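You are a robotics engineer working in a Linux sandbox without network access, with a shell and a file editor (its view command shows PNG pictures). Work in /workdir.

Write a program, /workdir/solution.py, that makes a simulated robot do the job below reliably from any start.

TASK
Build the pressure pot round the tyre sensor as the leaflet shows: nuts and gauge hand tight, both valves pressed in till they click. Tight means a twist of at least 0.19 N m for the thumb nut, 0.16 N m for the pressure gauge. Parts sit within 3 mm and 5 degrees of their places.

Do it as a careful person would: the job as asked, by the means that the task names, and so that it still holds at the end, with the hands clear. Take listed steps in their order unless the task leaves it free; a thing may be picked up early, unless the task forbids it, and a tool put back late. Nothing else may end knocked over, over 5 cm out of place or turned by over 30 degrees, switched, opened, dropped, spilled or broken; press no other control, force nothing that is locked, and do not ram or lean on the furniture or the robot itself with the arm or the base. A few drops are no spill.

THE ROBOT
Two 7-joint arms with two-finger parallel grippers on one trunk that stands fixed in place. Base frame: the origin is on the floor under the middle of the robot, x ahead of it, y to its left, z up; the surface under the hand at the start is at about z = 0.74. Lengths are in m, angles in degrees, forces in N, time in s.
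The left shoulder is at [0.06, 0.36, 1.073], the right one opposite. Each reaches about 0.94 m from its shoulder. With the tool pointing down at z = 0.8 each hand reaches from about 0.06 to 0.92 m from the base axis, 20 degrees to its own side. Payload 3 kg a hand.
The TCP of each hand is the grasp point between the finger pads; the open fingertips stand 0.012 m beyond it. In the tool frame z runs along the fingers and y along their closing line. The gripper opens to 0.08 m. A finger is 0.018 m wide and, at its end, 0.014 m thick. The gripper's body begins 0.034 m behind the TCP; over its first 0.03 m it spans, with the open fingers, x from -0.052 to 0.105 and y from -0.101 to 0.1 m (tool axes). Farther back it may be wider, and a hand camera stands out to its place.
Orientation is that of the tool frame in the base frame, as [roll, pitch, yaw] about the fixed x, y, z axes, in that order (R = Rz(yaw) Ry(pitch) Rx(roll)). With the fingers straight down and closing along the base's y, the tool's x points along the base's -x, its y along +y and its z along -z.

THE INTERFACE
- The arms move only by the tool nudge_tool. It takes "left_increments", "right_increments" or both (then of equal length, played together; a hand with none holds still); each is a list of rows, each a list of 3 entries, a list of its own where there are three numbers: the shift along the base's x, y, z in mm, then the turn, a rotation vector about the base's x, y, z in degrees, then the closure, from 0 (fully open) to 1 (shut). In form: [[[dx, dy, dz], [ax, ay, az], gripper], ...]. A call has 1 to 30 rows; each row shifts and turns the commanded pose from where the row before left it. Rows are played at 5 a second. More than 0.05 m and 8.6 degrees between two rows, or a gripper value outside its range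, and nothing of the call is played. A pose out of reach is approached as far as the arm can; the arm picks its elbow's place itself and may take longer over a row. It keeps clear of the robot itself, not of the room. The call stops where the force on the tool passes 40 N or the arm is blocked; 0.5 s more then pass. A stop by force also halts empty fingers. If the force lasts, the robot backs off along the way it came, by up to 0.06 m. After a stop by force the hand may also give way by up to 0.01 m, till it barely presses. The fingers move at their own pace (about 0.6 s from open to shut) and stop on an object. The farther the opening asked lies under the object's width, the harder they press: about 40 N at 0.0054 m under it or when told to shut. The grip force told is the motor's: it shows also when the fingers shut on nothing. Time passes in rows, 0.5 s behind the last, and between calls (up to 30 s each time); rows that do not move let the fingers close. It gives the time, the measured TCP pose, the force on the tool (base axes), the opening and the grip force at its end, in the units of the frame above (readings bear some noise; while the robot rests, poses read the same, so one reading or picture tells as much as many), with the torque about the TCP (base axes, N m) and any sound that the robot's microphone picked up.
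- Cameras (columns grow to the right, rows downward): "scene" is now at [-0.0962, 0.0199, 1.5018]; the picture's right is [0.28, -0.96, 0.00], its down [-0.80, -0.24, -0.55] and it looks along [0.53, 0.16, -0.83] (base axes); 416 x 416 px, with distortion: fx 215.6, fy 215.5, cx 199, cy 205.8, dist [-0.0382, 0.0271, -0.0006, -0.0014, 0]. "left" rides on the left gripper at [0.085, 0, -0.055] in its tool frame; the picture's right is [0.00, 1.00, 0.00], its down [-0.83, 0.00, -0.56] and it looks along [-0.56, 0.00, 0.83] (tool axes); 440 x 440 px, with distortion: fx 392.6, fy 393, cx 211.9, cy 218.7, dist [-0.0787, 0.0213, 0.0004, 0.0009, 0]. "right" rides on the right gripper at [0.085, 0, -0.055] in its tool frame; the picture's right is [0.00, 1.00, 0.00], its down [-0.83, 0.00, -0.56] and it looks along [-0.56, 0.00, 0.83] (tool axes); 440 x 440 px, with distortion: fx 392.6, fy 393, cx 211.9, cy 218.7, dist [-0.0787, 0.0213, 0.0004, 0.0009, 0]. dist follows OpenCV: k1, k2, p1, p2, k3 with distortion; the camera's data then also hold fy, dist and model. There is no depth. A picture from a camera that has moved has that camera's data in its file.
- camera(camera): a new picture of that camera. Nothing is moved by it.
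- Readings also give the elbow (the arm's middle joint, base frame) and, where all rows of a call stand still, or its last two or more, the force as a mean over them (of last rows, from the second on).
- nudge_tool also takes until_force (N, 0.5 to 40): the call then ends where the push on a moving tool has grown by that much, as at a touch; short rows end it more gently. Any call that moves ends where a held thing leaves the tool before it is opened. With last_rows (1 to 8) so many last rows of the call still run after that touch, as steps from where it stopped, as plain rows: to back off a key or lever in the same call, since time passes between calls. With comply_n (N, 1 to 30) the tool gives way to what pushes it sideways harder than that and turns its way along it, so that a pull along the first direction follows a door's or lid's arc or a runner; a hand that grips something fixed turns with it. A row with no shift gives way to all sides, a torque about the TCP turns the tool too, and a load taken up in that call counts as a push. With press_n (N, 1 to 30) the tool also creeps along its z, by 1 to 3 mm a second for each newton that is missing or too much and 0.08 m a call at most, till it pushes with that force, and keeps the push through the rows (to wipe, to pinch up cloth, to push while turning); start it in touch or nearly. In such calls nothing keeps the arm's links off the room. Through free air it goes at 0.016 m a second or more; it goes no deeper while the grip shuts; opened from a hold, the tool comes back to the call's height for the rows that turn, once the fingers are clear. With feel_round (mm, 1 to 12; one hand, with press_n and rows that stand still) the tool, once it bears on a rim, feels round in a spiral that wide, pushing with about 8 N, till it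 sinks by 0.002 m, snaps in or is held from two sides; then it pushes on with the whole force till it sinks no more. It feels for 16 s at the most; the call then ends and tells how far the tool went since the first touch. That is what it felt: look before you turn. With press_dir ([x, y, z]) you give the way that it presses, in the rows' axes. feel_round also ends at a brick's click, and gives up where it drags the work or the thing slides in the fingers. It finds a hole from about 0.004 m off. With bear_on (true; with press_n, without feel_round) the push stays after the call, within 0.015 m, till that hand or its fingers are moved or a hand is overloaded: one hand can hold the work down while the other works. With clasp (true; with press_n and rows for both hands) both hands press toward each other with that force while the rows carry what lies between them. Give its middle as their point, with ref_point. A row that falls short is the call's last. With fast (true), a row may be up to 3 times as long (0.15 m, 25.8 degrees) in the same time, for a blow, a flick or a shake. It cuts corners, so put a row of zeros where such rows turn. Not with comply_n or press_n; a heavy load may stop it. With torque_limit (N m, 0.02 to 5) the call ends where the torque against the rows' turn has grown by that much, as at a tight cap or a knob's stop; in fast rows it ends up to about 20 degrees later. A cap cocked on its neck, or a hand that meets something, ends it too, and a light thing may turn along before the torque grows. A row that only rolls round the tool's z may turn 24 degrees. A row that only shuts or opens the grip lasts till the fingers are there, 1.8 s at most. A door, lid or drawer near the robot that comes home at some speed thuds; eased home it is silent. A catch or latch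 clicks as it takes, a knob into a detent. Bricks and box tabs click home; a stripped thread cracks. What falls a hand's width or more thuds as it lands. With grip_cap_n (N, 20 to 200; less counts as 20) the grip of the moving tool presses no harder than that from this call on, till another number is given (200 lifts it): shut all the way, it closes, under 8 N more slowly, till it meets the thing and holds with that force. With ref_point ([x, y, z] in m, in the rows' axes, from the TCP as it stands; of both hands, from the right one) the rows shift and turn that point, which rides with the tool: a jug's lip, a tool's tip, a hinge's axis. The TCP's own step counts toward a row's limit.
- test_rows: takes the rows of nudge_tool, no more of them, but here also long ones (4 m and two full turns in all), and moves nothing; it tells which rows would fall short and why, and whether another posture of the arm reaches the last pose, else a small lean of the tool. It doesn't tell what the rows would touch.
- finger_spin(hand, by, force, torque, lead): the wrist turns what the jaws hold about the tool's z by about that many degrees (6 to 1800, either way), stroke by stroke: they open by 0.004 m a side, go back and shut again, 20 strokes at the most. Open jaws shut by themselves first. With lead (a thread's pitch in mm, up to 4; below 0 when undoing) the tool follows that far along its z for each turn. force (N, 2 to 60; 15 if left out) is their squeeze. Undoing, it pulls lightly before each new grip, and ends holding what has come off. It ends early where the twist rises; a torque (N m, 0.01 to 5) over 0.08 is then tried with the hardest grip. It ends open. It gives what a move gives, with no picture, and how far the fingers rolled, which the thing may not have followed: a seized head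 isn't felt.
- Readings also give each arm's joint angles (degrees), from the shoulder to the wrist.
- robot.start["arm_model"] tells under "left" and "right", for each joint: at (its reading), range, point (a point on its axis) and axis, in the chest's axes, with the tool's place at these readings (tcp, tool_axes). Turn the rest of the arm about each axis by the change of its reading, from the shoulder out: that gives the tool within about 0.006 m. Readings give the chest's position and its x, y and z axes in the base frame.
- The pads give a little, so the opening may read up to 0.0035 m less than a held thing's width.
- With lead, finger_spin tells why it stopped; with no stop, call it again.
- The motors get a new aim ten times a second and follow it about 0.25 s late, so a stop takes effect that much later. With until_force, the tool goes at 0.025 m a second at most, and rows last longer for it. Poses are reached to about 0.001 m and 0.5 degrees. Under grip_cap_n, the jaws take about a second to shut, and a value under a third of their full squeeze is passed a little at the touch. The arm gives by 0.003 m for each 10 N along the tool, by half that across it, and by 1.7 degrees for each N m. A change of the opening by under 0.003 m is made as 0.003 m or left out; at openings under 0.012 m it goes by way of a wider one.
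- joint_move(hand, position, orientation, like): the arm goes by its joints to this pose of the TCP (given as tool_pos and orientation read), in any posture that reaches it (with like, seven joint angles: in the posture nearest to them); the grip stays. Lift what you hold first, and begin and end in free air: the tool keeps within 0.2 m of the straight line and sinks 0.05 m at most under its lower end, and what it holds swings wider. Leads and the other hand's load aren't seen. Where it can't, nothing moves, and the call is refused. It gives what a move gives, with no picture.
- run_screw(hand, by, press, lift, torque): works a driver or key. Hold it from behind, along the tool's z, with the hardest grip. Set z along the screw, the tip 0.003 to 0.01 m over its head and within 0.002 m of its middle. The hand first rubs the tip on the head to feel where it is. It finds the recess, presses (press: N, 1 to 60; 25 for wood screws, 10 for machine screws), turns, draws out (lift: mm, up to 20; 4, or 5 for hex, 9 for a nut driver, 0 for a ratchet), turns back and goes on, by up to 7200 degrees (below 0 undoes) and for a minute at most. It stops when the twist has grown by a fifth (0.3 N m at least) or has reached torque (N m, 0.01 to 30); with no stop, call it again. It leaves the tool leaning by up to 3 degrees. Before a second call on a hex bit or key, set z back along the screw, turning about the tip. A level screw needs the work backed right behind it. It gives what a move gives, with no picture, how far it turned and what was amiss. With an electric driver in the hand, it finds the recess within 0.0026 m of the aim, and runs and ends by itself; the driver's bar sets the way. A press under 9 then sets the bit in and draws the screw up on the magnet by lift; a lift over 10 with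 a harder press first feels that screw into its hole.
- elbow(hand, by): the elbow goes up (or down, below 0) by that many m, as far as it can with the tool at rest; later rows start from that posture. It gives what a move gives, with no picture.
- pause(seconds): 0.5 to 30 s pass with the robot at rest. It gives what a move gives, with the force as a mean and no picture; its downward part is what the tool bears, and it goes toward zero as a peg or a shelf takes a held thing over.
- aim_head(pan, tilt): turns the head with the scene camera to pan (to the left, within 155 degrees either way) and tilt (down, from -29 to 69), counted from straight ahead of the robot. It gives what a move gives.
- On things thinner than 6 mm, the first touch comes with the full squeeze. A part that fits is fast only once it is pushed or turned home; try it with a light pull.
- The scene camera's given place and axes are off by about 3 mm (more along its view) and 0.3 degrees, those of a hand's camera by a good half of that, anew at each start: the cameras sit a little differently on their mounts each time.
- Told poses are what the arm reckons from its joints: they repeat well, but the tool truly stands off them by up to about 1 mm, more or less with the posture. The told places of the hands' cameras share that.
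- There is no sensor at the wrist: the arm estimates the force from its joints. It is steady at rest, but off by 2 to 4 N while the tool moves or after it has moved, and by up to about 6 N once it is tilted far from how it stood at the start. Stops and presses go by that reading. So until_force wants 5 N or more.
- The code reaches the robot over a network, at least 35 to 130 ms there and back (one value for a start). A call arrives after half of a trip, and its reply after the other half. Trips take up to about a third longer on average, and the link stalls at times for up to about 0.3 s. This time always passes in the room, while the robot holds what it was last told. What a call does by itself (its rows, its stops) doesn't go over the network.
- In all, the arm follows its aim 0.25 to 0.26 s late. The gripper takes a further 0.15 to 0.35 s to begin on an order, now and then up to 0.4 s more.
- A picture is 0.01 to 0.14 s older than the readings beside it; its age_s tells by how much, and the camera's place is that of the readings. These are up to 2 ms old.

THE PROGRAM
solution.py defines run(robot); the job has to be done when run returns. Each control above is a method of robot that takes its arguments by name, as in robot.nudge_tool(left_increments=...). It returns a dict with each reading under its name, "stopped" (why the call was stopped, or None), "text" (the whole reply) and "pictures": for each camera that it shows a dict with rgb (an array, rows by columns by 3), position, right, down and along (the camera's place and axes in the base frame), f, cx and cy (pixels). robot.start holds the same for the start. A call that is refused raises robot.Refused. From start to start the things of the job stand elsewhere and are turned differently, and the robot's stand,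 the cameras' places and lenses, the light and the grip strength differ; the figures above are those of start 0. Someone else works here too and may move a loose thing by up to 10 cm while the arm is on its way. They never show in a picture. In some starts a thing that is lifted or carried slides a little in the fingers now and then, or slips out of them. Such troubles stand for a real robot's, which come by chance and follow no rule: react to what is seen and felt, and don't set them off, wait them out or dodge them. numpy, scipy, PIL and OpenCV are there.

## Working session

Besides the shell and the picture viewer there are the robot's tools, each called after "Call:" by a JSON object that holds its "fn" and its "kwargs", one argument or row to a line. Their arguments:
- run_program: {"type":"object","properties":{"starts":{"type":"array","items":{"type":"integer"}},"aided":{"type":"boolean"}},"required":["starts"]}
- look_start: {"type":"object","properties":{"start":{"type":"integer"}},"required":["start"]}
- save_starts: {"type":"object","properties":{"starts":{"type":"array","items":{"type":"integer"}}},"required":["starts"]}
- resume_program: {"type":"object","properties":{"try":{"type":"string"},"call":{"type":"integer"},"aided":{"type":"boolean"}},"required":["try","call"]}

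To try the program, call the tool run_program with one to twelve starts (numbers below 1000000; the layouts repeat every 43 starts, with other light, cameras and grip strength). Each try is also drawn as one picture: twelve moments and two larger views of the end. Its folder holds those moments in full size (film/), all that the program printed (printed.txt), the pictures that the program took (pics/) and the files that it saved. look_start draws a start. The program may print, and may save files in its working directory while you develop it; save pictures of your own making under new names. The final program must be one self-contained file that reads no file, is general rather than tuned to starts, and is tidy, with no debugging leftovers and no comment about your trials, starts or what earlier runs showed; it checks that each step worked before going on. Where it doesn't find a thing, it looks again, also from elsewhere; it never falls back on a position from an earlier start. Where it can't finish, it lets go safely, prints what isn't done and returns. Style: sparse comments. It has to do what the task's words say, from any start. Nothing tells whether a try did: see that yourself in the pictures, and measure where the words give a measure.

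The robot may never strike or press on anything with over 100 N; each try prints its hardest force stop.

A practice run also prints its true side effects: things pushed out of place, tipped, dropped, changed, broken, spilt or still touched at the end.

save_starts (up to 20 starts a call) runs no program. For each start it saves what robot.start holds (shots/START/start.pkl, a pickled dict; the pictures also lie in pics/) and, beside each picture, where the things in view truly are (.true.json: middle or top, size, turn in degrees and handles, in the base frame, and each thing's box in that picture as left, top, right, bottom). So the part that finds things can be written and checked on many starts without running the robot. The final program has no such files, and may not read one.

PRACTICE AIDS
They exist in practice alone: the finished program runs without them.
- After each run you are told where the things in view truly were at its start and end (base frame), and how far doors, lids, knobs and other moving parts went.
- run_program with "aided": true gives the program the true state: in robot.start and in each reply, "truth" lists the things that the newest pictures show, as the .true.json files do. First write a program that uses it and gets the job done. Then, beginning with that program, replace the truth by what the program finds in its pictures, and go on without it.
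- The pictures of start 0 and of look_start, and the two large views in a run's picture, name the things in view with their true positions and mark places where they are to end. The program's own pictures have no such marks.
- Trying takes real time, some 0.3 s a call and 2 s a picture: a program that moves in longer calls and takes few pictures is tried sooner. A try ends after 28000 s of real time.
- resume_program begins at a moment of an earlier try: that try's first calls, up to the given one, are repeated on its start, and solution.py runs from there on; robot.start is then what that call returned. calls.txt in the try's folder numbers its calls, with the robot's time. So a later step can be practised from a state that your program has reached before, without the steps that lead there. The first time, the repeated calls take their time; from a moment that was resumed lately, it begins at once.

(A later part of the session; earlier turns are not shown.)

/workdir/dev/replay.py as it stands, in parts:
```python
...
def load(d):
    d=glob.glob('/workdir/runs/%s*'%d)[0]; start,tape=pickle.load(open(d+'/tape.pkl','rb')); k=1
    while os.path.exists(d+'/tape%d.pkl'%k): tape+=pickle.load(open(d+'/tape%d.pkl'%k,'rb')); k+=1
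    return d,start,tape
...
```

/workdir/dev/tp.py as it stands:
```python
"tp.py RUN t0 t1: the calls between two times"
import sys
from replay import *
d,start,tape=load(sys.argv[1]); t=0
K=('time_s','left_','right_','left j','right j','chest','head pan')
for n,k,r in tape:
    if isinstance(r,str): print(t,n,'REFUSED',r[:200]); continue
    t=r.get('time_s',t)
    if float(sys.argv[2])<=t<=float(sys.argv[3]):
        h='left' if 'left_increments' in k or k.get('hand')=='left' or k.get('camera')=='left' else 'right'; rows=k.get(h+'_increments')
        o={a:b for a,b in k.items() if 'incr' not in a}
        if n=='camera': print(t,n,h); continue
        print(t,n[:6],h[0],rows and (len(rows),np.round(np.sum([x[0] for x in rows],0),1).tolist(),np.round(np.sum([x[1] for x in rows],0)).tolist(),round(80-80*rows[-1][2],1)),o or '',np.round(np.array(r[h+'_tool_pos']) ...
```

Call:
{"fn": "run_program", "kwargs": {
  "starts": [95,3,91,1],
  "aided": true
}}

```text
start 95: the program ran to its end; ended at 1877 s after 909 calls; force stops 0; side effects: none; picture: runs/035_start95/film.png
truly, at the start (base frame, m): pot base middle [0.552, 0.133, 0.804], turned -90.0 degrees; sealed tyre sensor middle [0.503, 0.327, 0.764], turned 44.0 degrees; rubber seal middle [0.645, 0.463, 0.761], turned -90.0 degrees; pot tube middle [0.641, 0.318, 0.778], turned -90.0 degrees; rubber seal middle [0.495, 0.463, 0.761], turned -90.0 degrees; pot lid middle [0.65, -0.057, 0.773], turned -90.0 degrees; thumb nut middle [0.427, 0.051, 0.758], turned 109.0 degrees; thumb nut middle [0.405, 0.147, 0.758], turned -125.0 degrees; thumb nut middle [0.441, -0.061, 0.758], turned -19.0 degrees; pressure gauge middle [0.658, -0.197, 0.776], turned -90.0 degrees; filler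 valve middle [0.426, -0.262, 0.76], turned -164.0 degrees; safety valve middle [0.77, 0.06, 0.749], turned -178.0 degrees; beige parts board middle [0.561, 0.133, 0.753], turned -90.0 degrees
truly, at the end (base frame, m): pot base middle [0.551, 0.131, 0.804], turned -90.0 degrees; rubber seal middle [0.559, 0.131, 0.829], turned -1.0 degrees; pot tube middle [0.561, 0.131, 0.799], turned -61.0 degrees; rubber seal middle [0.559, 0.131, 0.769], turned 95.0 degrees; pot lid middle [0.557, 0.124, 0.846], turned 150.0 degrees; thick washer middle [0.621, 0.131, 0.841], turned -11.0 degrees; thick washer middle [0.529, 0.184, 0.841], turned 60.0 degrees; thumb nut middle [0.53, 0.184, 0.85], turned -32.0 degrees; thumb nut middle [0.529, 0.078, 0.85], turned -133.0 degrees; thumb nut middle [0.621, 0.131, 0.85], turned 117.0 degrees; pressure gauge middle [0.561, 0.131, 0.87], turned 92.0 degrees; filler valve middle [0.482, 0.186, 0.793], turned 155.0 degrees; safety valve middle [0.482, 0.076, 0.788], turned -78.0 degrees
1 0.21 0.24 [1.6, 1.2, 0.2] (97.0, 0.87, 0)
1790 c 6.0 5.9 0.13 0.14 [1.2, 1.1, 0.0] (95.0, 0.87, 0)
1792 c 4.5 5.4 -0.43 -0.43 [0.9, 1.4, -0.4] (96.0, 0.87, 0)
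1794 c 3.0 3.8 -0.48 -0.46 [0.2, 1.4, -0.4] (97.0, 0.87, 0)
1796 c 1.5 2.3 -0.28 -0.26 [0.8, 1.0, -0.2] (99.0, 0.87, 0)
1798 c 0.0 0.8 -0.38 -0.36 [1.8, 0.2, -0.6] (100.0, 0.87, 0)
1800 c -1.5 -0.7 -0.25 -0.26 [3.0, 1.1, -1.6] (102.0, 0.87, 0)
1802 c -3.0 -2.2 -0.24 -0.23 [3.1, 0.5, -2.4] (103.0, 0.87, 0)
1804 c -4.5 -3.9 -0.22 -0.25 [2.8, -0.1, -0.9] (105.0, 0.87, 0)
1806 c -6.0 -5.6 -0.28 -0.25 [3.3, 0.8, -0.7] (107.0, 0.87, 0)
1808 c -14.0 -13.7 -0.13 -0.04 [1.8, -1.1, -0.5] (115.0, 0.87, 0)
1810 c -22.0 -21.6 -0.05 -0.03 [-0.1, -0.5, 1.7] (123.0, 0.87, 0)
1812 c -30.0 -29.8 -0.07 -0.02 [4.7, 6.3, -0.4] (131.0, 0.87, 0)
1814 c -38.0 -37.8 -0.06 0.0 [1.3, -1.3, 2.4] (139.0, 0.87, 0)
1816 c -35.0 -34.8 0.03 -0.09 [2.7, 2.7, -0.8] (136.0, 0.87, 0)
1818 c -32.0 -31.7 -0.09 -0.04 [1.4, 1.1, 1.1] (133.0, 0.87, 0)
1820 c -29.0 -29.0 -0.07 -0.07 [2.0, 2.0, -0.3] (130.0, 0.87, 0)
1822 c -26.0 -25.8 -0.08 -0.11 [4.2, 4.8, -1.1] (127.0, 0.87, 0)
1824 c -23.0 -22.7 0.02 -0.04 [0.4, -1.2, 1.2] (124.0, 0.87, 0)
1826 c -20.0 -20.0 -0.07 -0.13 [4.2, 5.3, -2.2] (122.0, 0.87, 0)
1828 c -17.0 -16.8 -0.11 -0.08 [1.0, 0.1, 1.0] (118.0, 0.87, 0)
1830 c -14.0 -13.9 0.05 0.05 [2.3, -0.2, -0.7] (115.0, 0.87, 0)
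1832 c -11.0 -11.0 0.08 0.07 [1.8, -0.2, -1.2] (112.0, 0.87, 0)
1833 c -8.0 -8.1 0.11 0.1 [2.0, 0.2, -0.2] (110.0, 0.87, 0)
1835 c -5.0 -5.1 0.05 0.05 [1.8, -0.3, -0.7] (107.0, 0.87, 0)
1837 c -2.0 -2.1 0.19 0.18 [1.0, 0.2, -0.9] (104.0, 0.87, 0)
1839 c 1.0 0.8 0.24 0.2 [0.8, 0.2, -1.4] (101.0, 0.87, 0)
1841 c 4.0 3.6 0.19 0.2 [1.4, 0.9, -0.6] (98.0, 0.87, 0)
1843 c 7.0 6.9 0.26 0.22 [2.1, 0.6, -0.1] (95.0, 0.87, 0)
1845 c 10.0 9.6 0.17 0.14 [1.0, 0.6, 0.3] (92.0, 0.87, 0)
1847 c 13.0 11.9 0.54 0.5 [1.8, 1.7, 1.1] (92.0, 0.87, 0)
1849 c 16.0 14.8 0.86 0.85 [2.1, 1.5, 0.8] (92.0, 0.87, 0)
1851 c 19.0 18.2 0.68 0.68 [1.3, 0.3, -1.1] (92.0, 0.87, 0)
1853 c 22.0 21.2 0.64 0.65 [2.6, 1.1, -0.5] (92.0, 0.87, 0)
1855 c 25.0 24.2 0.47 0.4 [2.7, -0.5, -1.6] (92.0, 0.87, 0)
1857 c 28.0 27.4 0.42 0.46 [2.7, -1.0, -1.5] (92.0, 0.87, 0)
1858 c 31.0 30.0 0.59 0.53 [2.3, -0.5, -1.3] (92.0, 0.87, 0)
1860 c 34.0 32.4 0.84 0.82 [3.0, -1.3, -1.4] (92.0, 0.87, 0)
1872 base 0.73 [-0.9, -0.3, -0.3, -0.0, -0.0, -0.3]
1872 inspect 0.59 [-0.1, 0.4, -0.4, 0.2, -0.2, -0.0] TRUE d=[-1.0, 0.1, 0.1] tilt 0/0 yaw 92.0 z 0.87
The pot is built.

start 3: the program ran to its end; ended at 344 s after 89 calls; force stops 0; side effects: none; picture: runs/035_start3/film.png
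truly, at the start (base frame, m): pot base middle [0.615, 0.188, 0.804], turned 85.0 degrees; sealed tyre sensor middle [0.493, 0.359, 0.764], turned -77.0 degrees; rubber seal middle [0.7, 0.507, 0.761], turned -90.0 degrees; pot tube middle [0.694, 0.362, 0.778], turned -90.0 degrees; rubber seal middle [0.55, 0.508, 0.761], turned -90.0 degrees; pot lid middle [0.699, -0.013, 0.773], turned -90.0 degrees; thick washer middle [0.576, 0.028, 0.76], turned -90.0 degrees; thick washer middle [0.576, -0.027, 0.76], turned -90.0 degrees; thick washer middle [0.576, -0.082, 0.76], turned -90.0 degrees; thumb nut middle [0.434, 0.058, 0.752], turned 90.0 degrees; thumb nut middle [0.746, 0.098, 0.758], turned 137.0 degrees; thumb nut middle [0.594, -0.191, 0.758], turned -89.0 degrees; pressure gauge middle [0.705, -0.153, 0.776], turned -90.0 degrees; filler valve middle [0.455, -0.162, 0.76], turned -10.0 degrees; safety valve middle [0.572, -0.292, 0.749], turned 157.0 degrees; beige parts board middle [0.613, 0.178, 0.753], turned -90.0 degrees
truly, at the end (base frame, m): pot base middle [0.615, 0.188, 0.804], turned 85.0 degrees; sealed tyre sensor middle [0.493, 0.359, 0.764], turned -77.0 degrees; rubber seal middle [0.7, 0.507, 0.761], turned -90.0 degrees; pot tube middle [0.694, 0.362, 0.778], turned -90.0 degrees; rubber seal middle [0.55, 0.508, 0.761], turned -90.0 degrees; pot lid middle [0.699, -0.013, 0.773], turned -90.0 degrees; thumb nut middle [0.434, 0.058, 0.752], turned 90.0 degrees; thumb nut middle [0.746, 0.098, 0.758], turned 137.0 degrees; thumb nut middle [0.594, -0.191, 0.758], turned -89.0 degrees; pressure gauge middle [0.705, -0.153, 0.776], turned -90.0 degrees; filler valve middle [0.455, -0.162, 0.76], turned -10.0 degrees; safety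 valve middle [0.572, -0.292, 0.749], turned 157.0 degrees
f [579.5, -276.1, 746.4, 82.0, 50.6, -92.7]
safety valve: there is no way to grip the safety valve
  62 TROUBLE fetch < bring < stand_valve < fit_valve < see_through
 101 base 0.73 [0.2, -0.8, -0.7, -0.0, 0.1, 0.0]
 111 measure safety valve 0.88 0.72 [579.8, -276.0, 745.4, 74.7, -36.4, -1.3]
 111 versus TRUE d=[-0.5, -0.5, -1.3] tilt 84/83 yaw 157.0 z 0.749
 111 restage inf inf [579.8, -276.0, 745.4, 82.1, 50.6, -92.7]
safety valve: there is no way to grip the safety valve
 111 TROUBLE fetch < bring < stand_valve < fit_valve < see_through
 150 base 0.66 [-0.8, 0.3, -0.4, 0.0, 0.1, -0.1]
 158 measure safety valve 0.88 0.72 [580.3, -275.6, 745.5, 73.7, -37.9, 0.9]
 158 versus TRUE d=[0.0, -0.1, -1.2] tilt 84/82 yaw 157.0 z 0.749
 158 restage inf inf [580.3, -275.6, 745.5, 81.8, 50.5, -92.8]
safety valve: there is no way to grip the safety valve
 158 TROUBLE fetch < bring < stand_valve < fit_valve < see_through
 199 base 0.67 [1.7, -0.0, 1.5, -0.0, -0.2, 0.1]
 204 elbow 26.4 [6.0, -47.0, -18.0, 157.0, -15.0, 70.0, -2.0] [2.0, -46.0, -15.0, 157.0, -11.0, 69.0, -5.0] [-0.0, 0.7, 1.1, 0.2, 0.1, -0.5]
 209 measure safety valve 0.89 0.66 [579.6, -275.9, 746.8, 75.5, -33.7, -4.6]
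 209 versus TRUE d=[-0.7, -0.4, 0.2] tilt 84/82 yaw 157.0 z 0.749
 209 restage inf inf [579.6, -275.9, 746.8, 81.8, 50.3, -93.0]
safety valve: there is no way to grip the safety valve
 209 TROUBLE fetch < bring < stand_valve < fit_valve < see_through
 245 elbow 28.0 [1.0, -46.0, -14.0, 156.0, -11.0, 69.0, -5.0] [-8.0, -45.0, -6.0, 157.0, -5.0, 69.0, -10.0] [0.0, -0.2, 0.1, 0.0, 0.0, 0.0]
 251 base 0.78 [-0.8, 0.4, -0.1, 0.0, 0.0, -0.0]
 260 measure safety valve 0.85 0.54 [580.3, -275.7, 745.1, 75.3, -33.8, -4.6]
 260 versus TRUE d=[-0.1, -0.1, -1.5] tilt 84/82 yaw 157.0 z 0.749
 260 restage inf inf [580.3, -275.7, 745.1, 81.7, 50.1, -93.2]
safety valve: there is no way to grip the safety valve
 260 TROUBLE fetch < bring < stand_valve < fit_valve < see_through
 299 base 0.71 [-0.4, 0.0, -0.7, 0.0, 0.1, -0.0]
 308 measure safety valve 0.88 0.7 [580.2, -276.1, 744.9, 75.8, -33.7, -4.3]
 308 versus TRUE d=[-0.0, -0.6, -1.8] tilt 84/82 yaw 157.0 z 0.749
 308 restage inf inf [580.2, -276.1, 744.9, 81.9, 50.5, -92.7]
safety valve: there is no way to grip the safety valve
 308 TROUBLE fetch < bring < stand_valve < fit_valve < see_through
Stopped: the safety valve could not be fitted.
Not done: safety valve, filler valve, sensor, seal, tube, seal, lid, washer, washer, washer, nut, nut, nut, gauge.

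start 91: the program ran to its end; ended at 1759 s after 895 calls; force stops 0; side effects: none; picture: runs/035_start91/film.png
truly, at the start (base frame, m): pot base middle [0.554, 0.024, 0.804], turned -90.0 degrees; sealed tyre sensor middle [0.502, 0.209, 0.764], turned -90.0 degrees; rubber seal middle [0.649, 0.354, 0.761], turned -90.0 degrees; pot tube middle [0.643, 0.185, 0.778], turned -73.0 degrees; rubber seal middle [0.499, 0.354, 0.761], turned -90.0 degrees; pot lid middle [0.65, -0.166, 0.773], turned -90.0 degrees; thick washer middle [0.527, -0.181, 0.76], turned -90.0 degrees; thick washer middle [0.527, -0.236, 0.76], turned -90.0 degrees; thumb nut middle [0.464, -0.086, 0.758], turned 40.0 degrees; thumb nut middle [0.415, 0.14, 0.758], turned -81.0 degrees; thumb nut middle [0.388, -0.194, 0.751], turned 80.0 degrees; pressure gauge middle [0.657, -0.306, 0.776], turned -90.0 degrees; filler valve middle [0.469, -0.336, 0.76], turned 102.0 degrees; safety valve middle [0.517, -0.368, 0.76], turned -46.0 degrees; beige parts board middle [0.563, 0.024, 0.753], turned -90.0 degrees; pressure pot leaflet middle [0.885, 0.066, 0.873], turned -95.0 degrees
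truly, at the end (base frame, m): pot base middle [0.552, 0.023, 0.804], turned -91.0 degrees; pot tube middle [0.562, 0.023, 0.799], turned -49.0 degrees; rubber seal middle [0.562, 0.023, 0.769], turned -133.0 degrees; pot lid middle [0.558, 0.016, 0.846], turned 149.0 degrees; thumb nut middle [0.532, 0.076, 0.85], turned -77.0 degrees; thumb nut middle [0.531, -0.03, 0.85], turned -58.0 degrees; pressure gauge middle [0.562, 0.022, 0.87], turned 175.0 degrees; safety valve middle [0.483, -0.031, 0.788], turned 177.0 degrees
9, -1.1] (-180.0, 0.87, 0)
1681 c 4.5 4.7 -0.44 -0.45 [-1.4, 1.2, -1.1] (-179.0, 0.87, 0)
1683 c 3.0 3.5 -0.47 -0.44 [-1.6, 1.0, -1.2] (-178.0, 0.87, 0)
1684 c 1.5 2.1 -0.47 -0.47 [-1.1, 1.2, -0.9] (-177.0, 0.87, 0)
1686 c 0.0 0.1 -0.32 -0.33 [-1.6, 1.4, -0.5] (-175.0, 0.87, 0)
1688 c -1.5 -1.2 -0.32 -0.27 [-1.6, 1.6, -0.9] (-174.0, 0.87, 0)
1690 c -3.0 -2.8 -0.32 -0.32 [-1.3, 1.7, -0.7] (-172.0, 0.87, 0)
1692 c -4.5 -4.1 -0.3 -0.3 [-1.1, 2.1, -0.6] (-171.0, 0.87, 0)
1693 c -6.0 -5.9 -0.29 -0.28 [-1.0, 2.0, -0.8] (-169.0, 0.87, 0)
1695 c -14.0 -14.0 -0.08 -0.05 [-0.5, 0.9, -0.5] (-161.0, 0.87, 0)
1697 c -22.0 -22.2 -0.09 -0.12 [-0.5, -1.0, -0.2] (-153.0, 0.87, 0)
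1699 c -30.0 -30.2 -0.06 -0.05 [-1.1, -1.6, 0.2] (-145.0, 0.87, 0)
1701 c -38.0 -38.0 -0.1 -0.07 [1.0, 0.5, -0.1] (-137.0, 0.87, 0)
1702 c -35.0 -35.3 -0.09 -0.02 [-2.8, -1.0, 1.3] (-139.0, 0.87, 0)
1704 c -32.0 -32.3 -0.07 -0.02 [-3.2, -1.5, 1.7] (-142.0, 0.87, 0)
1706 c -29.0 -29.1 -0.09 -0.09 [-0.2, 0.3, -1.2] (-146.0, 0.87, 0)
1708 c -26.0 -26.3 -0.05 -0.11 [-2.7, -0.6, -1.5] (-148.0, 0.87, 0)
1710 c -23.0 -23.0 -0.07 -0.09 [-1.6, 0.7, -1.4] (-152.0, 0.87, 0)
1712 c -20.0 -20.0 -0.1 -0.15 [0.1, 1.1, -1.6] (-155.0, 0.87, 0)
1713 c -17.0 -17.3 -0.09 -0.09 [-0.2, -0.1, -1.3] (-157.0, 0.87, 0)
1715 c -14.0 -14.3 -0.1 -0.12 [0.0, 0.0, -0.8] (-161.0, 0.87, 0)
1717 c -11.0 -11.5 -0.01 -0.01 [0.4, -0.4, -1.0] (-163.0, 0.87, 0)
1719 c -8.0 -8.2 -0.07 -0.09 [0.4, -0.2, -0.1] (-167.0, 0.87, 0)
1721 c -5.0 -5.5 0.07 0.06 [0.1, -0.9, -0.5] (-169.0, 0.87, 0)
1723 c -2.0 -2.4 0.12 0.1 [-0.1, -0.8, -0.3] (-172.0, 0.87, 0)
1724 c 1.0 0.2 0.1 0.11 [-0.7, -0.8, -0.1] (-175.0, 0.87, 0)
1726 c 4.0 3.3 0.18 0.17 [-0.4, -0.7, -0.1] (-178.0, 0.87, 0)
1728 c 7.0 6.2 0.17 0.2 [0.6, -0.2, -0.5] (179.0, 0.87, 0)
1730 c 10.0 9.2 0.25 0.2 [0.1, -0.4, -0.3] (176.0, 0.87, 0)
1732 c 13.0 11.3 0.87 0.91 [0.1, -1.2, 0.0] (175.0, 0.87, 0)
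1733 c 16.0 14.2 1.07 1.02 [-0.1, -1.4, -0.1] (175.0, 0.87, 0)
1735 c 19.0 17.6 0.75 0.64 [1.0, 0.8, 0.0] (175.0, 0.87, 0)
1737 c 22.0 20.8 0.5 0.42 [0.2, -0.7, 0.0] (175.0, 0.87, 0)
1739 c 25.0 24.2 0.3 0.31 [-1.3, -0.8, -0.3] (175.0, 0.87, 0)
1741 c 28.0 26.8 0.42 0.41 [0.3, -0.1, 0.0] (175.0, 0.87, 0)
1742 c 31.0 29.1 0.77 0.76 [0.5, -0.1, -0.2] (175.0, 0.87, 0)
1744 c 34.0 32.0 0.91 0.9 [-0.1, -0.7, -0.8] (175.0, 0.87, 0)
1754 base 0.75 [-0.2, -0.1, -0.5, 0.0, 0.1, -0.3]
1754 inspect 0.56 [0.4, -0.0, -0.5, -0.2, -0.1, 0.0] TRUE d=[0.5, 0.5, -0.0] tilt 0/0 yaw 175.0 z 0.87
The pot is built.

start 1: the program ran to its end; ended at 1769 s after 882 calls; force stops 0; side effects: none; picture: runs/035_start1/film.png
truly, at the start (base frame, m): pot base middle [0.637, 0.066, 0.804], turned -91.0 degrees; sealed tyre sensor middle [0.563, 0.219, 0.764], turned 65.0 degrees; rubber seal middle [0.735, 0.395, 0.761], turned -91.0 degrees; pot tube middle [0.718, 0.233, 0.778], turned 6.0 degrees; rubber seal middle [0.585, 0.397, 0.761], turned -91.0 degrees; pot lid middle [0.733, -0.125, 0.773], turned -91.0 degrees; thick washer middle [0.61, -0.084, 0.76], turned -91.0 degrees; thick washer middle [0.61, -0.139, 0.76], turned -91.0 degrees; thick washer middle [0.609, -0.194, 0.76], turned -91.0 degrees; thumb nut middle [0.498, -0.248, 0.758], turned 89.0 degrees; thumb nut middle [0.517, -0.007, 0.758], turned 40.0 degrees; thumb nut middle [0.652, -0.307, 0.758], turned 127.0 degrees; pressure gauge middle [0.739, -0.265, 0.776], turned -91.0 degrees; filler valve middle [0.497, -0.315, 0.76], turned 36.0 degrees; safety valve middle [0.57, -0.209, 0.76], turned 27.0 degrees; beige parts board middle [0.647, 0.066, 0.753], turned -91.0 degrees
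truly, at the end (base frame, m): pot base middle [0.638, 0.067, 0.804], turned -91.0 degrees; rubber seal middle [0.643, 0.066, 0.829], turned -80.0 degrees; pot tube middle [0.646, 0.066, 0.799], turned 23.0 degrees; rubber seal middle [0.647, 0.067, 0.769], turned -124.0 degrees; pot lid middle [0.643, 0.06, 0.846], turned 149.0 degrees; thick washer middle [0.618, 0.12, 0.841], turned 18.0 degrees; thick washer middle [0.708, 0.066, 0.841], turned -77.0 degrees; thumb nut middle [0.618, 0.12, 0.85], turned 145.0 degrees; thumb nut middle [0.708, 0.065, 0.85], turned 13.0 degrees; thumb nut middle [0.616, 0.014, 0.85], turned -117.0 degrees; pressure gauge middle [0.648, 0.067, 0.87], turned -68.0 degrees; filler valve middle [0.57, 0.123, 0.793], turned -161.0 degrees; safety valve middle [0.568, 0.013, 0.788], turned -77.0 degrees
] (-61.0, 0.87, 0)
1681 c 6.0 5.2 0.37 0.38 [-2.1, -0.1, 1.8] (-63.0, 0.87, 0)
1683 c 4.5 5.1 -0.06 -0.1 [-2.2, 0.2, 1.8] (-63.0, 0.87, 0)
1685 c 3.0 3.2 -0.08 -0.08 [-1.8, 0.2, -0.5] (-61.0, 0.87, 0)
1687 c 1.5 1.7 -0.19 -0.15 [-2.3, -1.4, -0.3] (-59.0, 0.87, 0)
1689 c 0.0 0.3 -0.24 -0.24 [-1.2, -0.1, 1.5] (-58.0, 0.87, 0)
1691 c -1.5 -1.3 -0.28 -0.25 [-1.8, -0.3, 0.5] (-56.0, 0.87, 0)
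1693 c -3.0 -2.5 -0.13 -0.1 [-2.0, -1.1, 0.3] (-55.0, 0.87, 0)
1695 c -4.5 -4.2 -0.21 -0.21 [-1.9, -0.6, 0.1] (-53.0, 0.87, 0)
1697 c -6.0 -5.8 -0.16 -0.15 [-2.6, -0.3, 1.0] (-52.0, 0.87, 0)
1699 c -14.0 -14.0 0.0 0.03 [-1.1, -0.2, -0.2] (-43.0, 0.87, 0)
1701 c -22.0 -22.2 0.01 0.03 [-0.4, -1.6, 1.2] (-35.0, 0.87, 0)
1703 c -30.0 -30.1 0.2 0.22 [-1.6, 0.0, 1.1] (-27.0, 0.87, 0)
1705 c -38.0 -38.0 0.06 0.09 [-0.3, -0.1, 1.2] (-19.0, 0.87, 0)
1707 c -35.0 -35.4 -0.04 -0.03 [-2.0, -0.8, 1.1] (-22.0, 0.87, 0)
1709 c -32.0 -32.3 0.19 0.17 [-0.8, -1.2, 0.6] (-25.0, 0.87, 0)
1711 c -29.0 -29.1 0.17 0.16 [-1.1, -1.9, 1.4] (-28.0, 0.87, 0)
1713 c -26.0 -26.3 0.15 0.13 [-2.4, -0.1, 0.8] (-31.0, 0.87, 0)
1715 c -23.0 -23.1 0.06 0.06 [-1.4, -2.8, 0.3] (-34.0, 0.87, 0)
1717 c -20.0 -20.3 0.11 0.1 [-1.4, -1.3, 1.1] (-37.0, 0.87, 0)
1719 c -17.0 -17.1 0.17 0.15 [-1.3, -0.8, 0.5] (-40.0, 0.87, 0)
1721 c -14.0 -14.3 0.18 0.18 [-1.7, -1.2, 0.5] (-43.0, 0.87, 0)
1723 c -11.0 -11.2 0.17 0.16 [-1.0, -0.3, 0.9] (-46.0, 0.87, 0)
1725 c -8.0 -8.4 0.32 0.31 [-1.9, -1.0, 0.1] (-49.0, 0.87, 0)
1727 c -5.0 -5.4 0.3 0.26 [-4.9, -4.0, 2.3] (-52.0, 0.87, 0)
1729 c -2.0 -2.3 0.2 0.21 [-2.1, -0.1, 0.3] (-55.0, 0.87, 0)
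1731 c 1.0 0.2 0.27 0.22 [-3.0, -1.1, 0.7] (-58.0, 0.87, 0)
1733 c 4.0 3.4 0.4 0.39 [-3.2, -0.1, 0.0] (-61.0, 0.87, 0)
1735 c 7.0 6.2 0.37 0.36 [-3.3, -1.1, 0.4] (-64.0, 0.87, 0)
1737 c 10.0 9.5 0.33 0.39 [-2.9, -0.9, 1.0] (-67.0, 0.87, 0)
1739 c 13.0 11.7 0.98 0.97 [-3.2, -1.3, 0.6] (-68.0, 0.87, 0)
1742 c 16.0 14.8 0.91 0.87 [-3.8, -2.1, -0.5] (-68.0, 0.87, 0)
1744 c 19.0 18.1 0.71 0.72 [-1.1, -2.0, 0.5] (-68.0, 0.87, 0)
1746 c 22.0 20.6 0.79 0.8 [-1.8, 0.3, 0.3] (-68.0, 0.87, 0)
1748 c 25.0 23.3 0.96 0.92 [-4.3, -1.9, 0.8] (-68.0, 0.87, 0)
1750 c 28.0 26.5 0.89 0.87 [-3.2, -1.6, -0.4] (-68.0, 0.87, 0)
1752 c 31.0 29.8 0.81 0.73 [-3.2, -1.3, 1.7] (-68.0, 0.87, 0)
1754 c 34.0 32.9 0.67 0.66 [-1.9, 0.2, 1.2] (-68.0, 0.87, 0)
1764 base 0.62 [0.3, -0.4, -0.5, -0.0, 0.1, -0.5]
1764 inspect 0.59 [0.2, 0.7, -0.6, 0.8, -0.2, -0.0] TRUE d=[0.2, 0.3, 0.3] tilt 0/0 yaw -68.0 z 0.87
The pot is built.
```

```bash
cd /workdir; for s in 95 91 1; do echo == $s; sed -n '/STEP 10/,$p' runs/035_start$s/printed.txt | grep -E " (fs|again|YAW0|curve|STEP|inspect|TROUBLE|heard)" | sed "s/the twist at the wrist rose.*YAW/TORQUE YAW/; s/'by': //; s/'force': /F/; s/'torque': /T/" | cut -c1-170; done
```

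```text
== 95
 772 STEP 10 nut
 818 YAW0 (-67.0, 0.856, 0)
 880 fs {1800, F15, T0.24} fingers rolled: 930.0 | strokes: 6 YAW (83.0, 0.853, 0) 860.8 110.0
 943 fs {1800, F15, T0.24} fingers rolled: 890.0 | strokes: 6 YAW (-88.0, 0.85, 0) 857.6 101.5
 968 fs {1800, F15, T0.24} fingers rolled: 126.0 | strokes: 3 | stopped: TORQUE YAW (147.0, 0.85, 0) 857.3 9.6
 970 curve -0.04 0.0 31.0 23.6 (147.0, 0.85, 0)
1052 STEP 11 nut
1101 YAW0 (91.0, 0.856, 0)
1163 fs {1800, F30, T0.24} fingers rolled: 940.0 | strokes: 6 YAW (-132.0, 0.853, 0) 863.7 -198.9
1226 fs {1800, F30, T0.24} fingers rolled: 900.0 | strokes: 6 YAW (48.0, 0.85, 0) 862.6 -203.1
1252 fs {1800, F30, T0.24} fingers rolled: 61.0 | strokes: 2 | stopped: TORQUE YAW (-9.0, 0.85, 0) 862.1 -47.8
1265 fs {60, F60, T0.12} fingers rolled: 1.0 | strokes: 2 | stopped: TORQUE YAW (-10.0, 0.85, 0) 862.0 -48.5
1277 fs {60, F60, T0.19} fingers rolled: 0.0 | strokes: 2 | stopped: TORQUE YAW (-12.0, 0.85, 0) 861.9 -50.4
1290 fs {60, F60, T0.24} fingers rolled: 2.0 | strokes: 2 | stopped: TORQUE YAW (-16.0, 0.85, 0) 861.9 -53.7
1304 fs {60, F60, T0.28} fingers rolled: 2.0 | strokes: 2 | stopped: TORQUE YAW (-25.0, 0.85, 0) 861.9 -61.9
1317 fs {60, F60, T0.32} fingers rolled: 2.0 | strokes: 2 | stopped: TORQUE YAW (-29.0, 0.85, 0) 861.8 -66.2
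1330 fs {60, F60, T0.36} fingers rolled: 1.0 | strokes: 2 | stopped: TORQUE YAW (-35.0, 0.85, 0) 861.8 -71.9
1334 STEP 12 nut
1375 YAW0 (3.0, 0.856, 0)
1437 fs {1800, F45, T0.2} fingers rolled: 940.0 | strokes: 6 YAW (134.0, 0.853, 0) 864.1 -195.6
1499 fs {1800, F45, T0.2} fingers rolled: 900.0 | strokes: 6 YAW (-54.0, 0.85, 0) 861.0 -197.7
1525 fs {1800, F45, T0.2} fingers rolled: 56.0 | strokes: 2 | stopped: TORQUE YAW (-115.0, 0.85, 0) 861.7 -49.4
1537 fs {60, F60, T0.19} fingers rolled: 2.0 | strokes: 2 | stopped: TORQUE YAW (-118.0, 0.85, 0) 861.5 -52.4
1550 fs {60, F60, T0.24} fingers rolled: 2.0 | strokes: 2 | stopped: TORQUE YAW (-123.0, 0.85, 0) 861.4 -57.6
1559 inspect 0.54 [-0.3, 0.2, 0.2, 1.4, -1.7, 0.0] TRUE d=[1.2, -0.5, -0.3] tilt 0/1 yaw 117.0 z 0.85
1575 again (117.0, 0.85, 0)
1588 fs {90, F60, T0.24} fingers rolled: 2.0 | strokes: 2 | stopped: TORQUE YAW (117.0, 0.85, 0) 858.7 -145.5
1603 inspect 0.53 [-0.5, 0.6, -0.4, 3.5, -0.0, -0.0] TRUE d=[0.9, 0.6, -0.5] tilt 0/3 yaw -36.0 z 0.85
1616 again (-36.0, 0.85, 0)
1629 fs {90, F60, T0.24} fingers rolled: 2.0 | strokes: 2 | stopped: TORQUE YAW (-32.0, 0.85, 0) 858.5 41.0
1638 inspect 0.57 [-0.7, 0.6, -0.4, 2.1, 0.4, -0.0] TRUE d=[-0.7, 0.1, 0.1] tilt 0/2 yaw -123.0 z 0.85
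1650 again (-123.0, 0.85, 0)
1663 fs {90, F60, T0.24} fingers rolled: 0.0 | strokes: 2 | stopped: TORQUE YAW (-133.0, 0.85, 0) 859.9 -133.7
1668 STEP 13 gauge
1708 YAW0 (-159.0, 0.872, 0)
1781 fs {1800, F15, T0.22} fingers rolled: 815.0 | strokes: 7 | stopped: TORQUE YAW (101.0, 0.87, 0) 884.3 -41.5
1783 curve -0.11 -0.1 31.0 48.7 (101.0, 0.87, 0)
1872 inspect 0.59 [-0.1, 0.4, -0.4, 0.2, -0.2, -0.0] TRUE d=[-1.0, 0.1, 0.1] tilt 0/0 yaw 92.0 z 0.87
== 91
 625 STEP 10 nut
 676 YAW0 (-89.0, 0.856, 0)
 738 fs {1800, F15, T0.24} fingers rolled: 930.0 | strokes: 6 YAW (59.0, 0.853, 0) 862.2 -190.6
 801 fs {1800, F15, T0.24} fingers rolled: 900.0 | strokes: 6 YAW (-135.0, 0.85, 0) 861.3 -192.2
 826 fs {1800, F15, T0.24} fingers rolled: 101.0 | strokes: 3 | stopped: TORQUE YAW (126.0, 0.85, 0) 860.8 -76.5
 828 curve -0.01 -0.04 35.4 23.4 (126.0, 0.85, 0)
 906 STEP 11 nut
 947 YAW0 (75.0, 0.856, 0)
1009 fs {1800, F30, T0.24} fingers rolled: 940.0 | strokes: 6 YAW (-144.0, 0.853, 0) 861.1 -197.7
1073 fs {1800, F30, T0.24} fingers rolled: 900.0 | strokes: 6 YAW (35.0, 0.85, 0) 860.8 -198.2
1099 fs {1800, F30, T0.24} fingers rolled: 101.0 | strokes: 3 | stopped: TORQUE YAW (-64.0, 0.85, 0) 861.0 -85.6
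1112 fs {60, F60, T0.12} fingers rolled: 0.0 | strokes: 2 | stopped: TORQUE YAW (-65.0, 0.85, 0) 861.1 -85.5
1125 fs {60, F60, T0.19} fingers rolled: 1.0 | strokes: 2 | stopped: TORQUE YAW (-65.0, 0.85, 0) 861.0 -85.9
1137 fs {60, F60, T0.24} fingers rolled: 2.0 | strokes: 2 | stopped: TORQUE YAW (-66.0, 0.85, 0) 861.2 -87.3
1150 fs {60, F60, T0.28} fingers rolled: 1.0 | strokes: 2 | stopped: TORQUE YAW (-68.0, 0.85, 0) 861.2 -89.1
1163 fs {60, F60, T0.32} fingers rolled: 1.0 | strokes: 2 | stopped: TORQUE YAW (-70.0, 0.85, 0) 861.2 -91.0
1176 fs {60, F60, T0.36} fingers rolled: 1.0 | strokes: 2 | stopped: TORQUE YAW (-75.0, 0.85, 0) 861.2 -95.4
1180 STEP 12 nut
1277 YAW0 (73.0, 0.856, 0)
1341 fs {1800, F45, T0.2} fingers rolled: 950.0 | strokes: 6 YAW (-168.0, 0.853, 0) 861.0 118.6
1405 fs {1800, F45, T0.2} fingers rolled: 900.0 | strokes: 6 YAW (11.0, 0.85, 0) 859.3 118.8
1430 fs {1800, F45, T0.2} fingers rolled: 61.0 | strokes: 2 | stopped: TORQUE YAW (-41.0, 0.85, 0) 859.3 -37.7
1443 fs {60, F60, T0.19} fingers rolled: 2.0 | strokes: 2 | stopped: TORQUE YAW (-43.0, 0.85, 0) 859.3 -35.0
1456 fs {60, F60, T0.24} fingers rolled: 1.0 | strokes: 2 | stopped: TORQUE YAW (-48.0, 0.85, 0) 859.4 -30.5
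1465 inspect 0.64 [-0.1, -0.8, 0.6, -3.3, -1.5, 0.0] TRUE d=[0.3, -0.7, 0.6] tilt 0/3 yaw 101.0 z 0.85
1474 again (101.0, 0.85, 0)
1487 fs {90, F60, T0.24} fingers rolled: 0.0 | strokes: 2 | stopped: TORQUE YAW (101.0, 0.85, 0) 859.6 58.2
1496 inspect 0.52 [0.6, 0.6, -0.9, 2.4, -2.5, -0.0] TRUE d=[0.7, -0.1, -0.9] tilt 0/3 yaw -76.0 z 0.85
1505 again (-76.0, 0.85, 0)
1518 fs {90, F60, T0.24} fingers rolled: 2.0 | strokes: 2 | stopped: TORQUE YAW (-77.0, 0.85, 0) 860.0 -35.2
1527 inspect 0.58 [-0.2, -0.9, 0.3, -3.4, 0.8, -0.0] TRUE d=[0.4, -0.5, 0.4] tilt 0/3 yaw -48.0 z 0.85
1534 again (-48.0, 0.85, 0)
1547 fs {90, F60, T0.24} fingers rolled: 2.0 | strokes: 2 | stopped: TORQUE YAW (-58.0, 0.85, 0) 859.4 -50.3
1552 STEP 13 gauge
1595 YAW0 (-77.0, 0.872, 0)
1670 fs {1800, F15, T0.22} fingers rolled: 825.0 | strokes: 7 | stopped: TORQUE YAW (-175.0, 0.87, 0) 886.7 -46.4
1672 curve -0.11 -0.13 36.0 48.6 (-175.0, 0.87, 0)
1754 inspect 0.56 [0.4, -0.0, -0.5, -0.2, -0.1, 0.0] TRUE d=[0.5, 0.5, -0.0] tilt 0/0 yaw 175.0 z 0.87
== 1
 669 STEP 10 nut
 711 feel the right tool went since the first touch: [-0.0007, -0.0005, -0.006] | stopped in row 1 (right hand): it sank and bears again, or is held from two sides; the c
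 720 YAW0 (-167.0, 0.856, 0)
 782 fs {1800, F15, T0.24} fingers rolled: 920.0 | strokes: 6 YAW (-6.0, 0.853, 0) 861.5 102.5
 845 fs {1800, F15, T0.24} fingers rolled: 900.0 | strokes: 6 YAW (174.0, 0.851, 0) 857.8 103.2
 871 fs {1800, F15, T0.24} fingers rolled: 125.0 | strokes: 3 | stopped: TORQUE YAW (40.0, 0.85, 0) 857.0 18.4
 873 curve 0.18 0.22 36.5 23.6 (40.0, 0.85, 0)
 959 STEP 11 nut
1003 YAW0 (-67.0, 0.856, 0)
1066 fs {1800, F30, T0.24} fingers rolled: 930.0 | strokes: 6 YAW (82.0, 0.853, 0) 861.4 110.7
1130 fs {1800, F30, T0.24} fingers rolled: 900.0 | strokes: 6 YAW (-98.0, 0.85, 0) 858.2 111.0
1157 fs {1800, F30, T0.24} fingers rolled: 101.0 | strokes: 3 | stopped: TORQUE YAW (155.0, 0.85, 0) 858.5 2.2
1170 fs {60, F60, T0.12} fingers rolled: 0.0 | strokes: 2 | stopped: TORQUE YAW (155.0, 0.85, 0) 858.6 2.7
1182 fs {60, F60, T0.19} fingers rolled: 0.0 | strokes: 2 | stopped: TORQUE YAW (155.0, 0.85, 0) 858.5 3.0
1195 fs {60, F60, T0.24} fingers rolled: 1.0 | strokes: 2 | stopped: TORQUE YAW (153.0, 0.85, 0) 858.4 4.2
1208 fs {60, F60, T0.28} fingers rolled: 2.0 | strokes: 2 | stopped: TORQUE YAW (152.0, 0.85, 0) 858.3 5.9
1221 fs {60, F60, T0.32} fingers rolled: 1.0 | strokes: 2 | stopped: TORQUE YAW (148.0, 0.85, 0) 858.4 8.8
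1234 fs {60, F60, T0.36} fingers rolled: 1.0 | strokes: 2 | stopped: TORQUE YAW (146.0, 0.85, 0) 858.5 10.8
1238 STEP 12 nut
1278 YAW0 (16.0, 0.856, 0)
1342 fs {1800, F45, T0.2} fingers rolled: 940.0 | strokes: 6 YAW (156.0, 0.853, 0) 862.2 118.8
1405 fs {1800, F45, T0.2} fingers rolled: 900.0 | strokes: 6 YAW (-25.0, 0.85, 0) 859.5 118.7
1429 fs {1800, F45, T0.2} fingers rolled: 64.0 | strokes: 3 | stopped: TORQUE YAW (-109.0, 0.85, 0) 859.3 32.7
1442 fs {60, F60, T0.19} fingers rolled: 2.0 | strokes: 2 | stopped: TORQUE YAW (-110.0, 0.85, 0) 859.4 33.6
1455 fs {60, F60, T0.24} fingers rolled: 2.0 | strokes: 2 | stopped: TORQUE YAW (-114.0, 0.85, 0) 859.5 36.9
1465 inspect 0.55 [-0.8, -0.2, -0.4, 1.2, 0.7, 0.0] TRUE d=[-0.4, 0.6, -0.4] tilt 0/1 yaw 13.0 z 0.85
1477 again (13.0, 0.85, 0)
1490 fs {90, F60, T0.24} fingers rolled: 1.0 | strokes: 2 | stopped: TORQUE YAW (13.0, 0.85, 0) 859.8 57.2
1499 inspect 0.55 [0.3, -0.6, -0.7, -0.8, -2.8, 0.0] TRUE d=[-0.3, 0.1, -0.7] tilt 0/2 yaw 146.0 z 0.85
1514 again (146.0, 0.85, 0)
1527 fs {90, F60, T0.24} fingers rolled: 2.0 | strokes: 2 | stopped: TORQUE YAW (145.0, 0.85, 0) 860.4 4.5
1537 inspect 0.58 [-0.0, -1.0, -0.4, -1.9, -0.8, -0.0] TRUE d=[1.2, -0.7, 0.4] tilt 0/2 yaw -114.0 z 0.85
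1546 again (-114.0, 0.85, 0)
1559 fs {90, F60, T0.24} fingers rolled: 2.0 | strokes: 2 | stopped: TORQUE YAW (-117.0, 0.85, 0) 860.6 -10.4
1564 STEP 13 gauge
1598 YAW0 (40.0, 0.872, 0)
1671 fs {1800, F15, T0.22} fingers rolled: 805.0 | strokes: 7 | stopped: TORQUE YAW (-57.0, 0.87, 0) 884.8 -45.6
1673 curve 0.12 0.13 37.4 49.0 (-57.0, 0.87, 0)
1764 inspect 0.59 [0.2, 0.7, -0.6, 0.8, -0.2, -0.0] TRUE d=[0.2, 0.3, 0.3] tilt 0/0 yaw -68.0 z 0.87
```

```bash
cd /workdir; for s in 95 91 1; do echo == $s; sed -n '/STEP 10/,/STEP 11/p' runs/035_start$s/printed.txt | grep -E " c " | awk '{printf "%s:%s/%s%s  ", $3,$6,$10,""} END{print ""}'; done
```

```text
== 95
1.5:0.03/(146.0,  3.0:0.13/(145.0,  4.5:0.02/(144.0,  6.0:0.07/(142.0,  4.5:-0.26/(143.0,  3.0:-0.28/(144.0,  1.5:-0.25/(146.0,  0.0:-0.27/(147.0,  -1.5:-0.25/(149.0,  -3.0:-0.22/(150.0,  -4.5:-0.27/(151.0,  -6.0:-0.29/(153.0,  -14.0:-0.19/(161.0,  -22.0:-0.11/(169.0,  -30.0:-0.02/(177.0,  -38.0:-0.1/(-175.0,  -35.0:0.02/(-178.0,  -32.0:-0.08/(180.0,  -29.0:-0.09/(176.0,  -26.0:-0.03/(173.0,  -23.0:-0.07/(171.0,  -20.0:-0.13/(168.0,  -17.0:0.0/(165.0,  -14.0:0.0/(161.0,  -11.0:-0.13/(159.0,  -8.0:-0.07/(156.0,  -5.0:-0.1/(153.0,  -2.0:-0.07/(150.0,  1.0:-0.08/(147.0,  4.0:0.08/(144.0,  7.0:0.0/(141.0,  10.0:0.0/(139.0,  13.0:0.08/(136.0,  16.0:0.09/(133.0,  19.0:-0.18/(130.0,  22.0:0.02/(127.0,  25.0:-0.01/(124.0,  28.0:-0.04/(121.0,  31.0:0.08/(118.0,  34.0:-0.07/(115.0,  
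== 91
1.5:0.13/(125.0,  3.0:0.15/(124.0,  4.5:0.18/(122.0,  6.0:0.21/(121.0,  4.5:-0.02/(122.0,  3.0:-0.02/(123.0,  1.5:-0.13/(125.0,  0.0:-0.07/(126.0,  -1.5:-0.07/(128.0,  -3.0:-0.13/(129.0,  -4.5:-0.14/(131.0,  -6.0:-0.15/(132.0,  -14.0:-0.02/(140.0,  -22.0:0.06/(148.0,  -30.0:0.02/(156.0,  -38.0:-0.06/(164.0,  -35.0:-0.05/(161.0,  -32.0:0.04/(158.0,  -29.0:0.03/(156.0,  -26.0:-0.01/(152.0,  -23.0:0.06/(149.0,  -20.0:0.03/(147.0,  -17.0:0.01/(143.0,  -14.0:0.0/(141.0,  -11.0:0.05/(138.0,  -8.0:0.1/(135.0,  -5.0:0.1/(132.0,  -2.0:0.1/(129.0,  1.0:0.12/(126.0,  4.0:0.16/(123.0,  7.0:0.13/(120.0,  10.0:0.18/(117.0,  13.0:0.16/(114.0,  16.0:0.09/(112.0,  19.0:0.16/(109.0,  22.0:0.11/(106.0,  25.0:0.21/(104.0,  28.0:0.19/(101.0,  31.0:0.32/(98.0,  34.0:0.1/(95.0,  
== 1
1.5:0.28/(39.0,  3.0:0.14/(37.0,  4.5:0.25/(36.0,  6.0:0.25/(35.0,  4.5:0.14/(35.0,  3.0:0.11/(37.0,  1.5:0.06/(38.0,  0.0:0.11/(39.0,  -1.5:0.02/(40.0,  -3.0:0.17/(42.0,  -4.5:0.08/(43.0,  -6.0:0.23/(45.0,  -14.0:-0.02/(53.0,  -22.0:0.07/(61.0,  -30.0:0.06/(69.0,  -38.0:0.1/(77.0,  -35.0:0.11/(74.0,  -32.0:-0.05/(71.0,  -29.0:0.0/(68.0,  -26.0:0.1/(65.0,  -23.0:0.12/(62.0,  -20.0:0.19/(59.0,  -17.0:0.15/(56.0,  -14.0:0.21/(53.0,  -11.0:-0.01/(50.0,  -8.0:0.19/(48.0,  -5.0:0.25/(45.0,  -2.0:0.24/(42.0,  1.0:0.29/(39.0,  4.0:0.29/(36.0,  7.0:0.24/(33.0,  10.0:0.37/(30.0,  13.0:0.38/(27.0,  16.0:0.29/(25.0,  19.0:0.38/(22.0,  22.0:0.39/(19.0,  25.0:0.48/(16.0,  28.0:0.37/(13.0,  31.0:0.27/(11.0,  34.0:0.35/(8.0,  
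```

```bash
cd /workdir/dev; python3 - <<'E'
from replay import *
for run,t0,t1,p in (('035_start95',1040,1600,(621,131)),('035_start91',895,1490,(623,23)),('035_start1',945,1490,(708,65))):
    d,start,tape=load(run); t=0; last=None; print(run)
    for n,k,r in tape:
        if isinstance(r,str): continue
        t=r.get('time_s',t)
        if t0<=t<=t1 and r.get('truth'):
            T=r['truth']; T=T.get('things',T) if isinstance(T,dict) else T
            x=[(a['yaw']) for a in T if a['name']=='thumb nut' and np.hypot(a['centre'][0]*1e3-p[0],a['centre'][1]*1e3-p[1])<8]
            b=[a['yaw'] for a in T if a['name']=='pot base']
            if x and (x,b)!=last: print('  ',t,n,x,b); last=(x,b)
    print([k for k in r], [a for a in T if a['name']=='thumb nut'][:1])
E
python3 tp.py 035_start91 898 908 | cut -c1-200
```

```text
035_start95
   1040.2 nudge_tool [125.0] [-90.0]
   1041.2 nudge_tool [124.0] [-90.0]
   1042.1 nudge_tool [121.0] [-90.0]
   1044.1 nudge_tool [118.0] [-90.0]
   1046.0 nudge_tool [116.0] [-90.0]
   1047.0 nudge_tool [115.0] [-90.0]
   1163.3 finger_spin [116.0] [-90.0]
   1226.1 finger_spin [117.0] [-90.0]
   1367.3 nudge_tool [117.0] [-89.0]
   1437.5 finger_spin [117.0] [-90.0]
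['stopped', 'text', 'time_s', 'left_tool_pos', 'left_orientation', 'left_force', 'left_torque', 'left_grip_width', 'left_grasp_force', 'left_joint angles', 'left_elbow', 'right_tool_pos', 'right_orientation', 'right_force', 'right_torque', 'right_grip_width', 'right_grasp_force', 'right_joint angles', 'right_elbow', "right joints allow a turn about the tool's z of", 'chest position', 'chest axes', 'head pan, tilt', 'truth', 'pictures'] [{'name': 'thumb nut', 'centre': [0.53, 0.184, 0.85], 'size': [0.026, 0.026, 0.015], 'yaw': -36.0, 'tilt': 0, 'foot_top_z': [0.843, 0.858]}]
035_start91
   895.3 nudge_tool [104.0] [-90.0]
   896.1 nudge_tool [101.0] [-90.0]
   898.0 nudge_tool [99.0] [-90.0]
   898.9 nudge_tool [98.0] [-90.0]
   899.8 nudge_tool [95.0] [-90.0]
   1009.3 finger_spin [98.0] [-90.0]
   1073.6 finger_spin [101.0] [-90.0]
['stopped', 'text', 'time_s', 'left_tool_pos', 'left_orientation', 'left_force', 'left_torque', 'left_grip_width', 'left_grasp_force', 'left_joint angles', 'left_elbow', 'right_tool_pos', 'right_orientation', 'right_force', 'right_torque', 'right_grip_width', 'right_grasp_force', 'right_joint angles', 'right_elbow', "right joints allow a turn about the tool's z of", 'chest position', 'chest axes', 'head pan, tilt', 'truth', 'pictures'] [{'name': 'thumb nut', 'centre': [0.623, 0.022, 0.85], 'size': [0.026, 0.026, 0.015], 'yaw': 101.0, 'tilt': 0, 'foot_top_z': [0.843, 0.858]}]
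035_start1
   945.6 nudge_tool [19.0] [-91.0]
   946.6 nudge_tool [16.0] [-91.0]
   948.6 nudge_tool [14.0] [-91.0]
   949.7 nudge_tool [13.0] [-91.0]
   950.6 nudge_tool [11.0] [-91.0]
   952.7 nudge_tool [8.0] [-91.0]
   994.6 nudge_tool [5.0] [-91.0]
   999.0 nudge_tool [6.0] [-91.0]
   1066.1 finger_spin [12.0] [-91.0]
   1130.2 finger_spin [13.0] [-91.0]
['stopped', 'text', 'time_s', 'left_tool_pos', 'left_orientation', 'left_force', 'left_torque', 'left_grip_width', 'left_grasp_force', 'left_joint angles', 'left_elbow', 'right_tool_pos', 'right_orientation', 'right_force', 'right_torque', 'right_grip_width', 'right_grasp_force', 'right_joint angles', 'right_elbow', "right joints allow a turn about the tool's z of", 'chest position', 'chest axes', 'head pan, tilt', 'truth', 'pictures'] [{'name': 'thumb nut', 'centre': [0.617, 0.119, 0.85], 'size': [0.026, 0.026, 0.015], 'yaw': 146.0, 'tilt': 0, 'foot_top_z': [0.843, 0.858]}]
898.0 nudge_ l (1, [0.0, 0.0, 0.0], [0.0, 0.0, -3.0], 0.0)  [622.9, 22.9, 860.8] F [3.9, -1.5, 0.8] Tz 0.34 w 23.4 36.3 
898.9 nudge_ l (2, [0.0, 0.0, 0.0], [0.0, 0.0, 0.0], 0.0)  [622.9, 22.9, 860.8] F [1.4, 2.0, 2.8] Tz 0.32 w 23.4 36.1 
898.9 camera left
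899.8 nudge_ l (1, [0.0, 0.0, 0.0], [0.0, 0.0, -3.0], 0.0)  [622.9, 23.0, 860.8] F [3.9, -2.5, 0.5] Tz 0.17 w 23.4 36.4 
900.7 nudge_ l (2, [0.0, 0.0, 0.0], [0.0, 0.0, 0.0], 0.0)  [622.9, 22.9, 860.8] F [3.2, -0.5, 1.4] Tz 0.1 w 23.4 36.3 
900.7 camera left
901.8 nudge_ l (1, [0.0, 0.0, 0.0], [0.0, 0.0, 0.0], 37.7)  [622.9, 23.1, 860.8] F [3.3, -1.6, 0.3] Tz -0.05 w 37.4 0.1 
903.0 nudge_ l (1, [0.0, 0.0, 0.0], [0.0, 0.0, 0.0], 41.4)  [622.9, 23.2, 860.8] F [3.3, -1.5, 0.2] Tz -0.06 w 41.6 0.1 
904.0 nudge_ l (2, [-0.3, -0.0, 14.0], [-0.0, -0.0, -0.0], 41.4)  [623.1, 22.4, 874.9] F [1.5, -0.6, 0.8] Tz -0.24 w 41.6 0.1 
905.0 nudge_ l (2, [-0.6, -0.1, 31.0], [-0.0, -0.0, -0.0], 41.4)  [622.0, 22.6, 905.9] F [2.7, 0.7, -0.9] Tz -0.16 w 41.6 0.1 
906.1 nudge_ l (1, [0.0, 0.0, 0.0], [0.0, 0.0, 0.0], 80.0) {'grip_cap_n': 200} [622.0, 22.8, 905.6] F [2.8, 0.8, -0.9] Tz -0.12 w 80.1 0.1 
```

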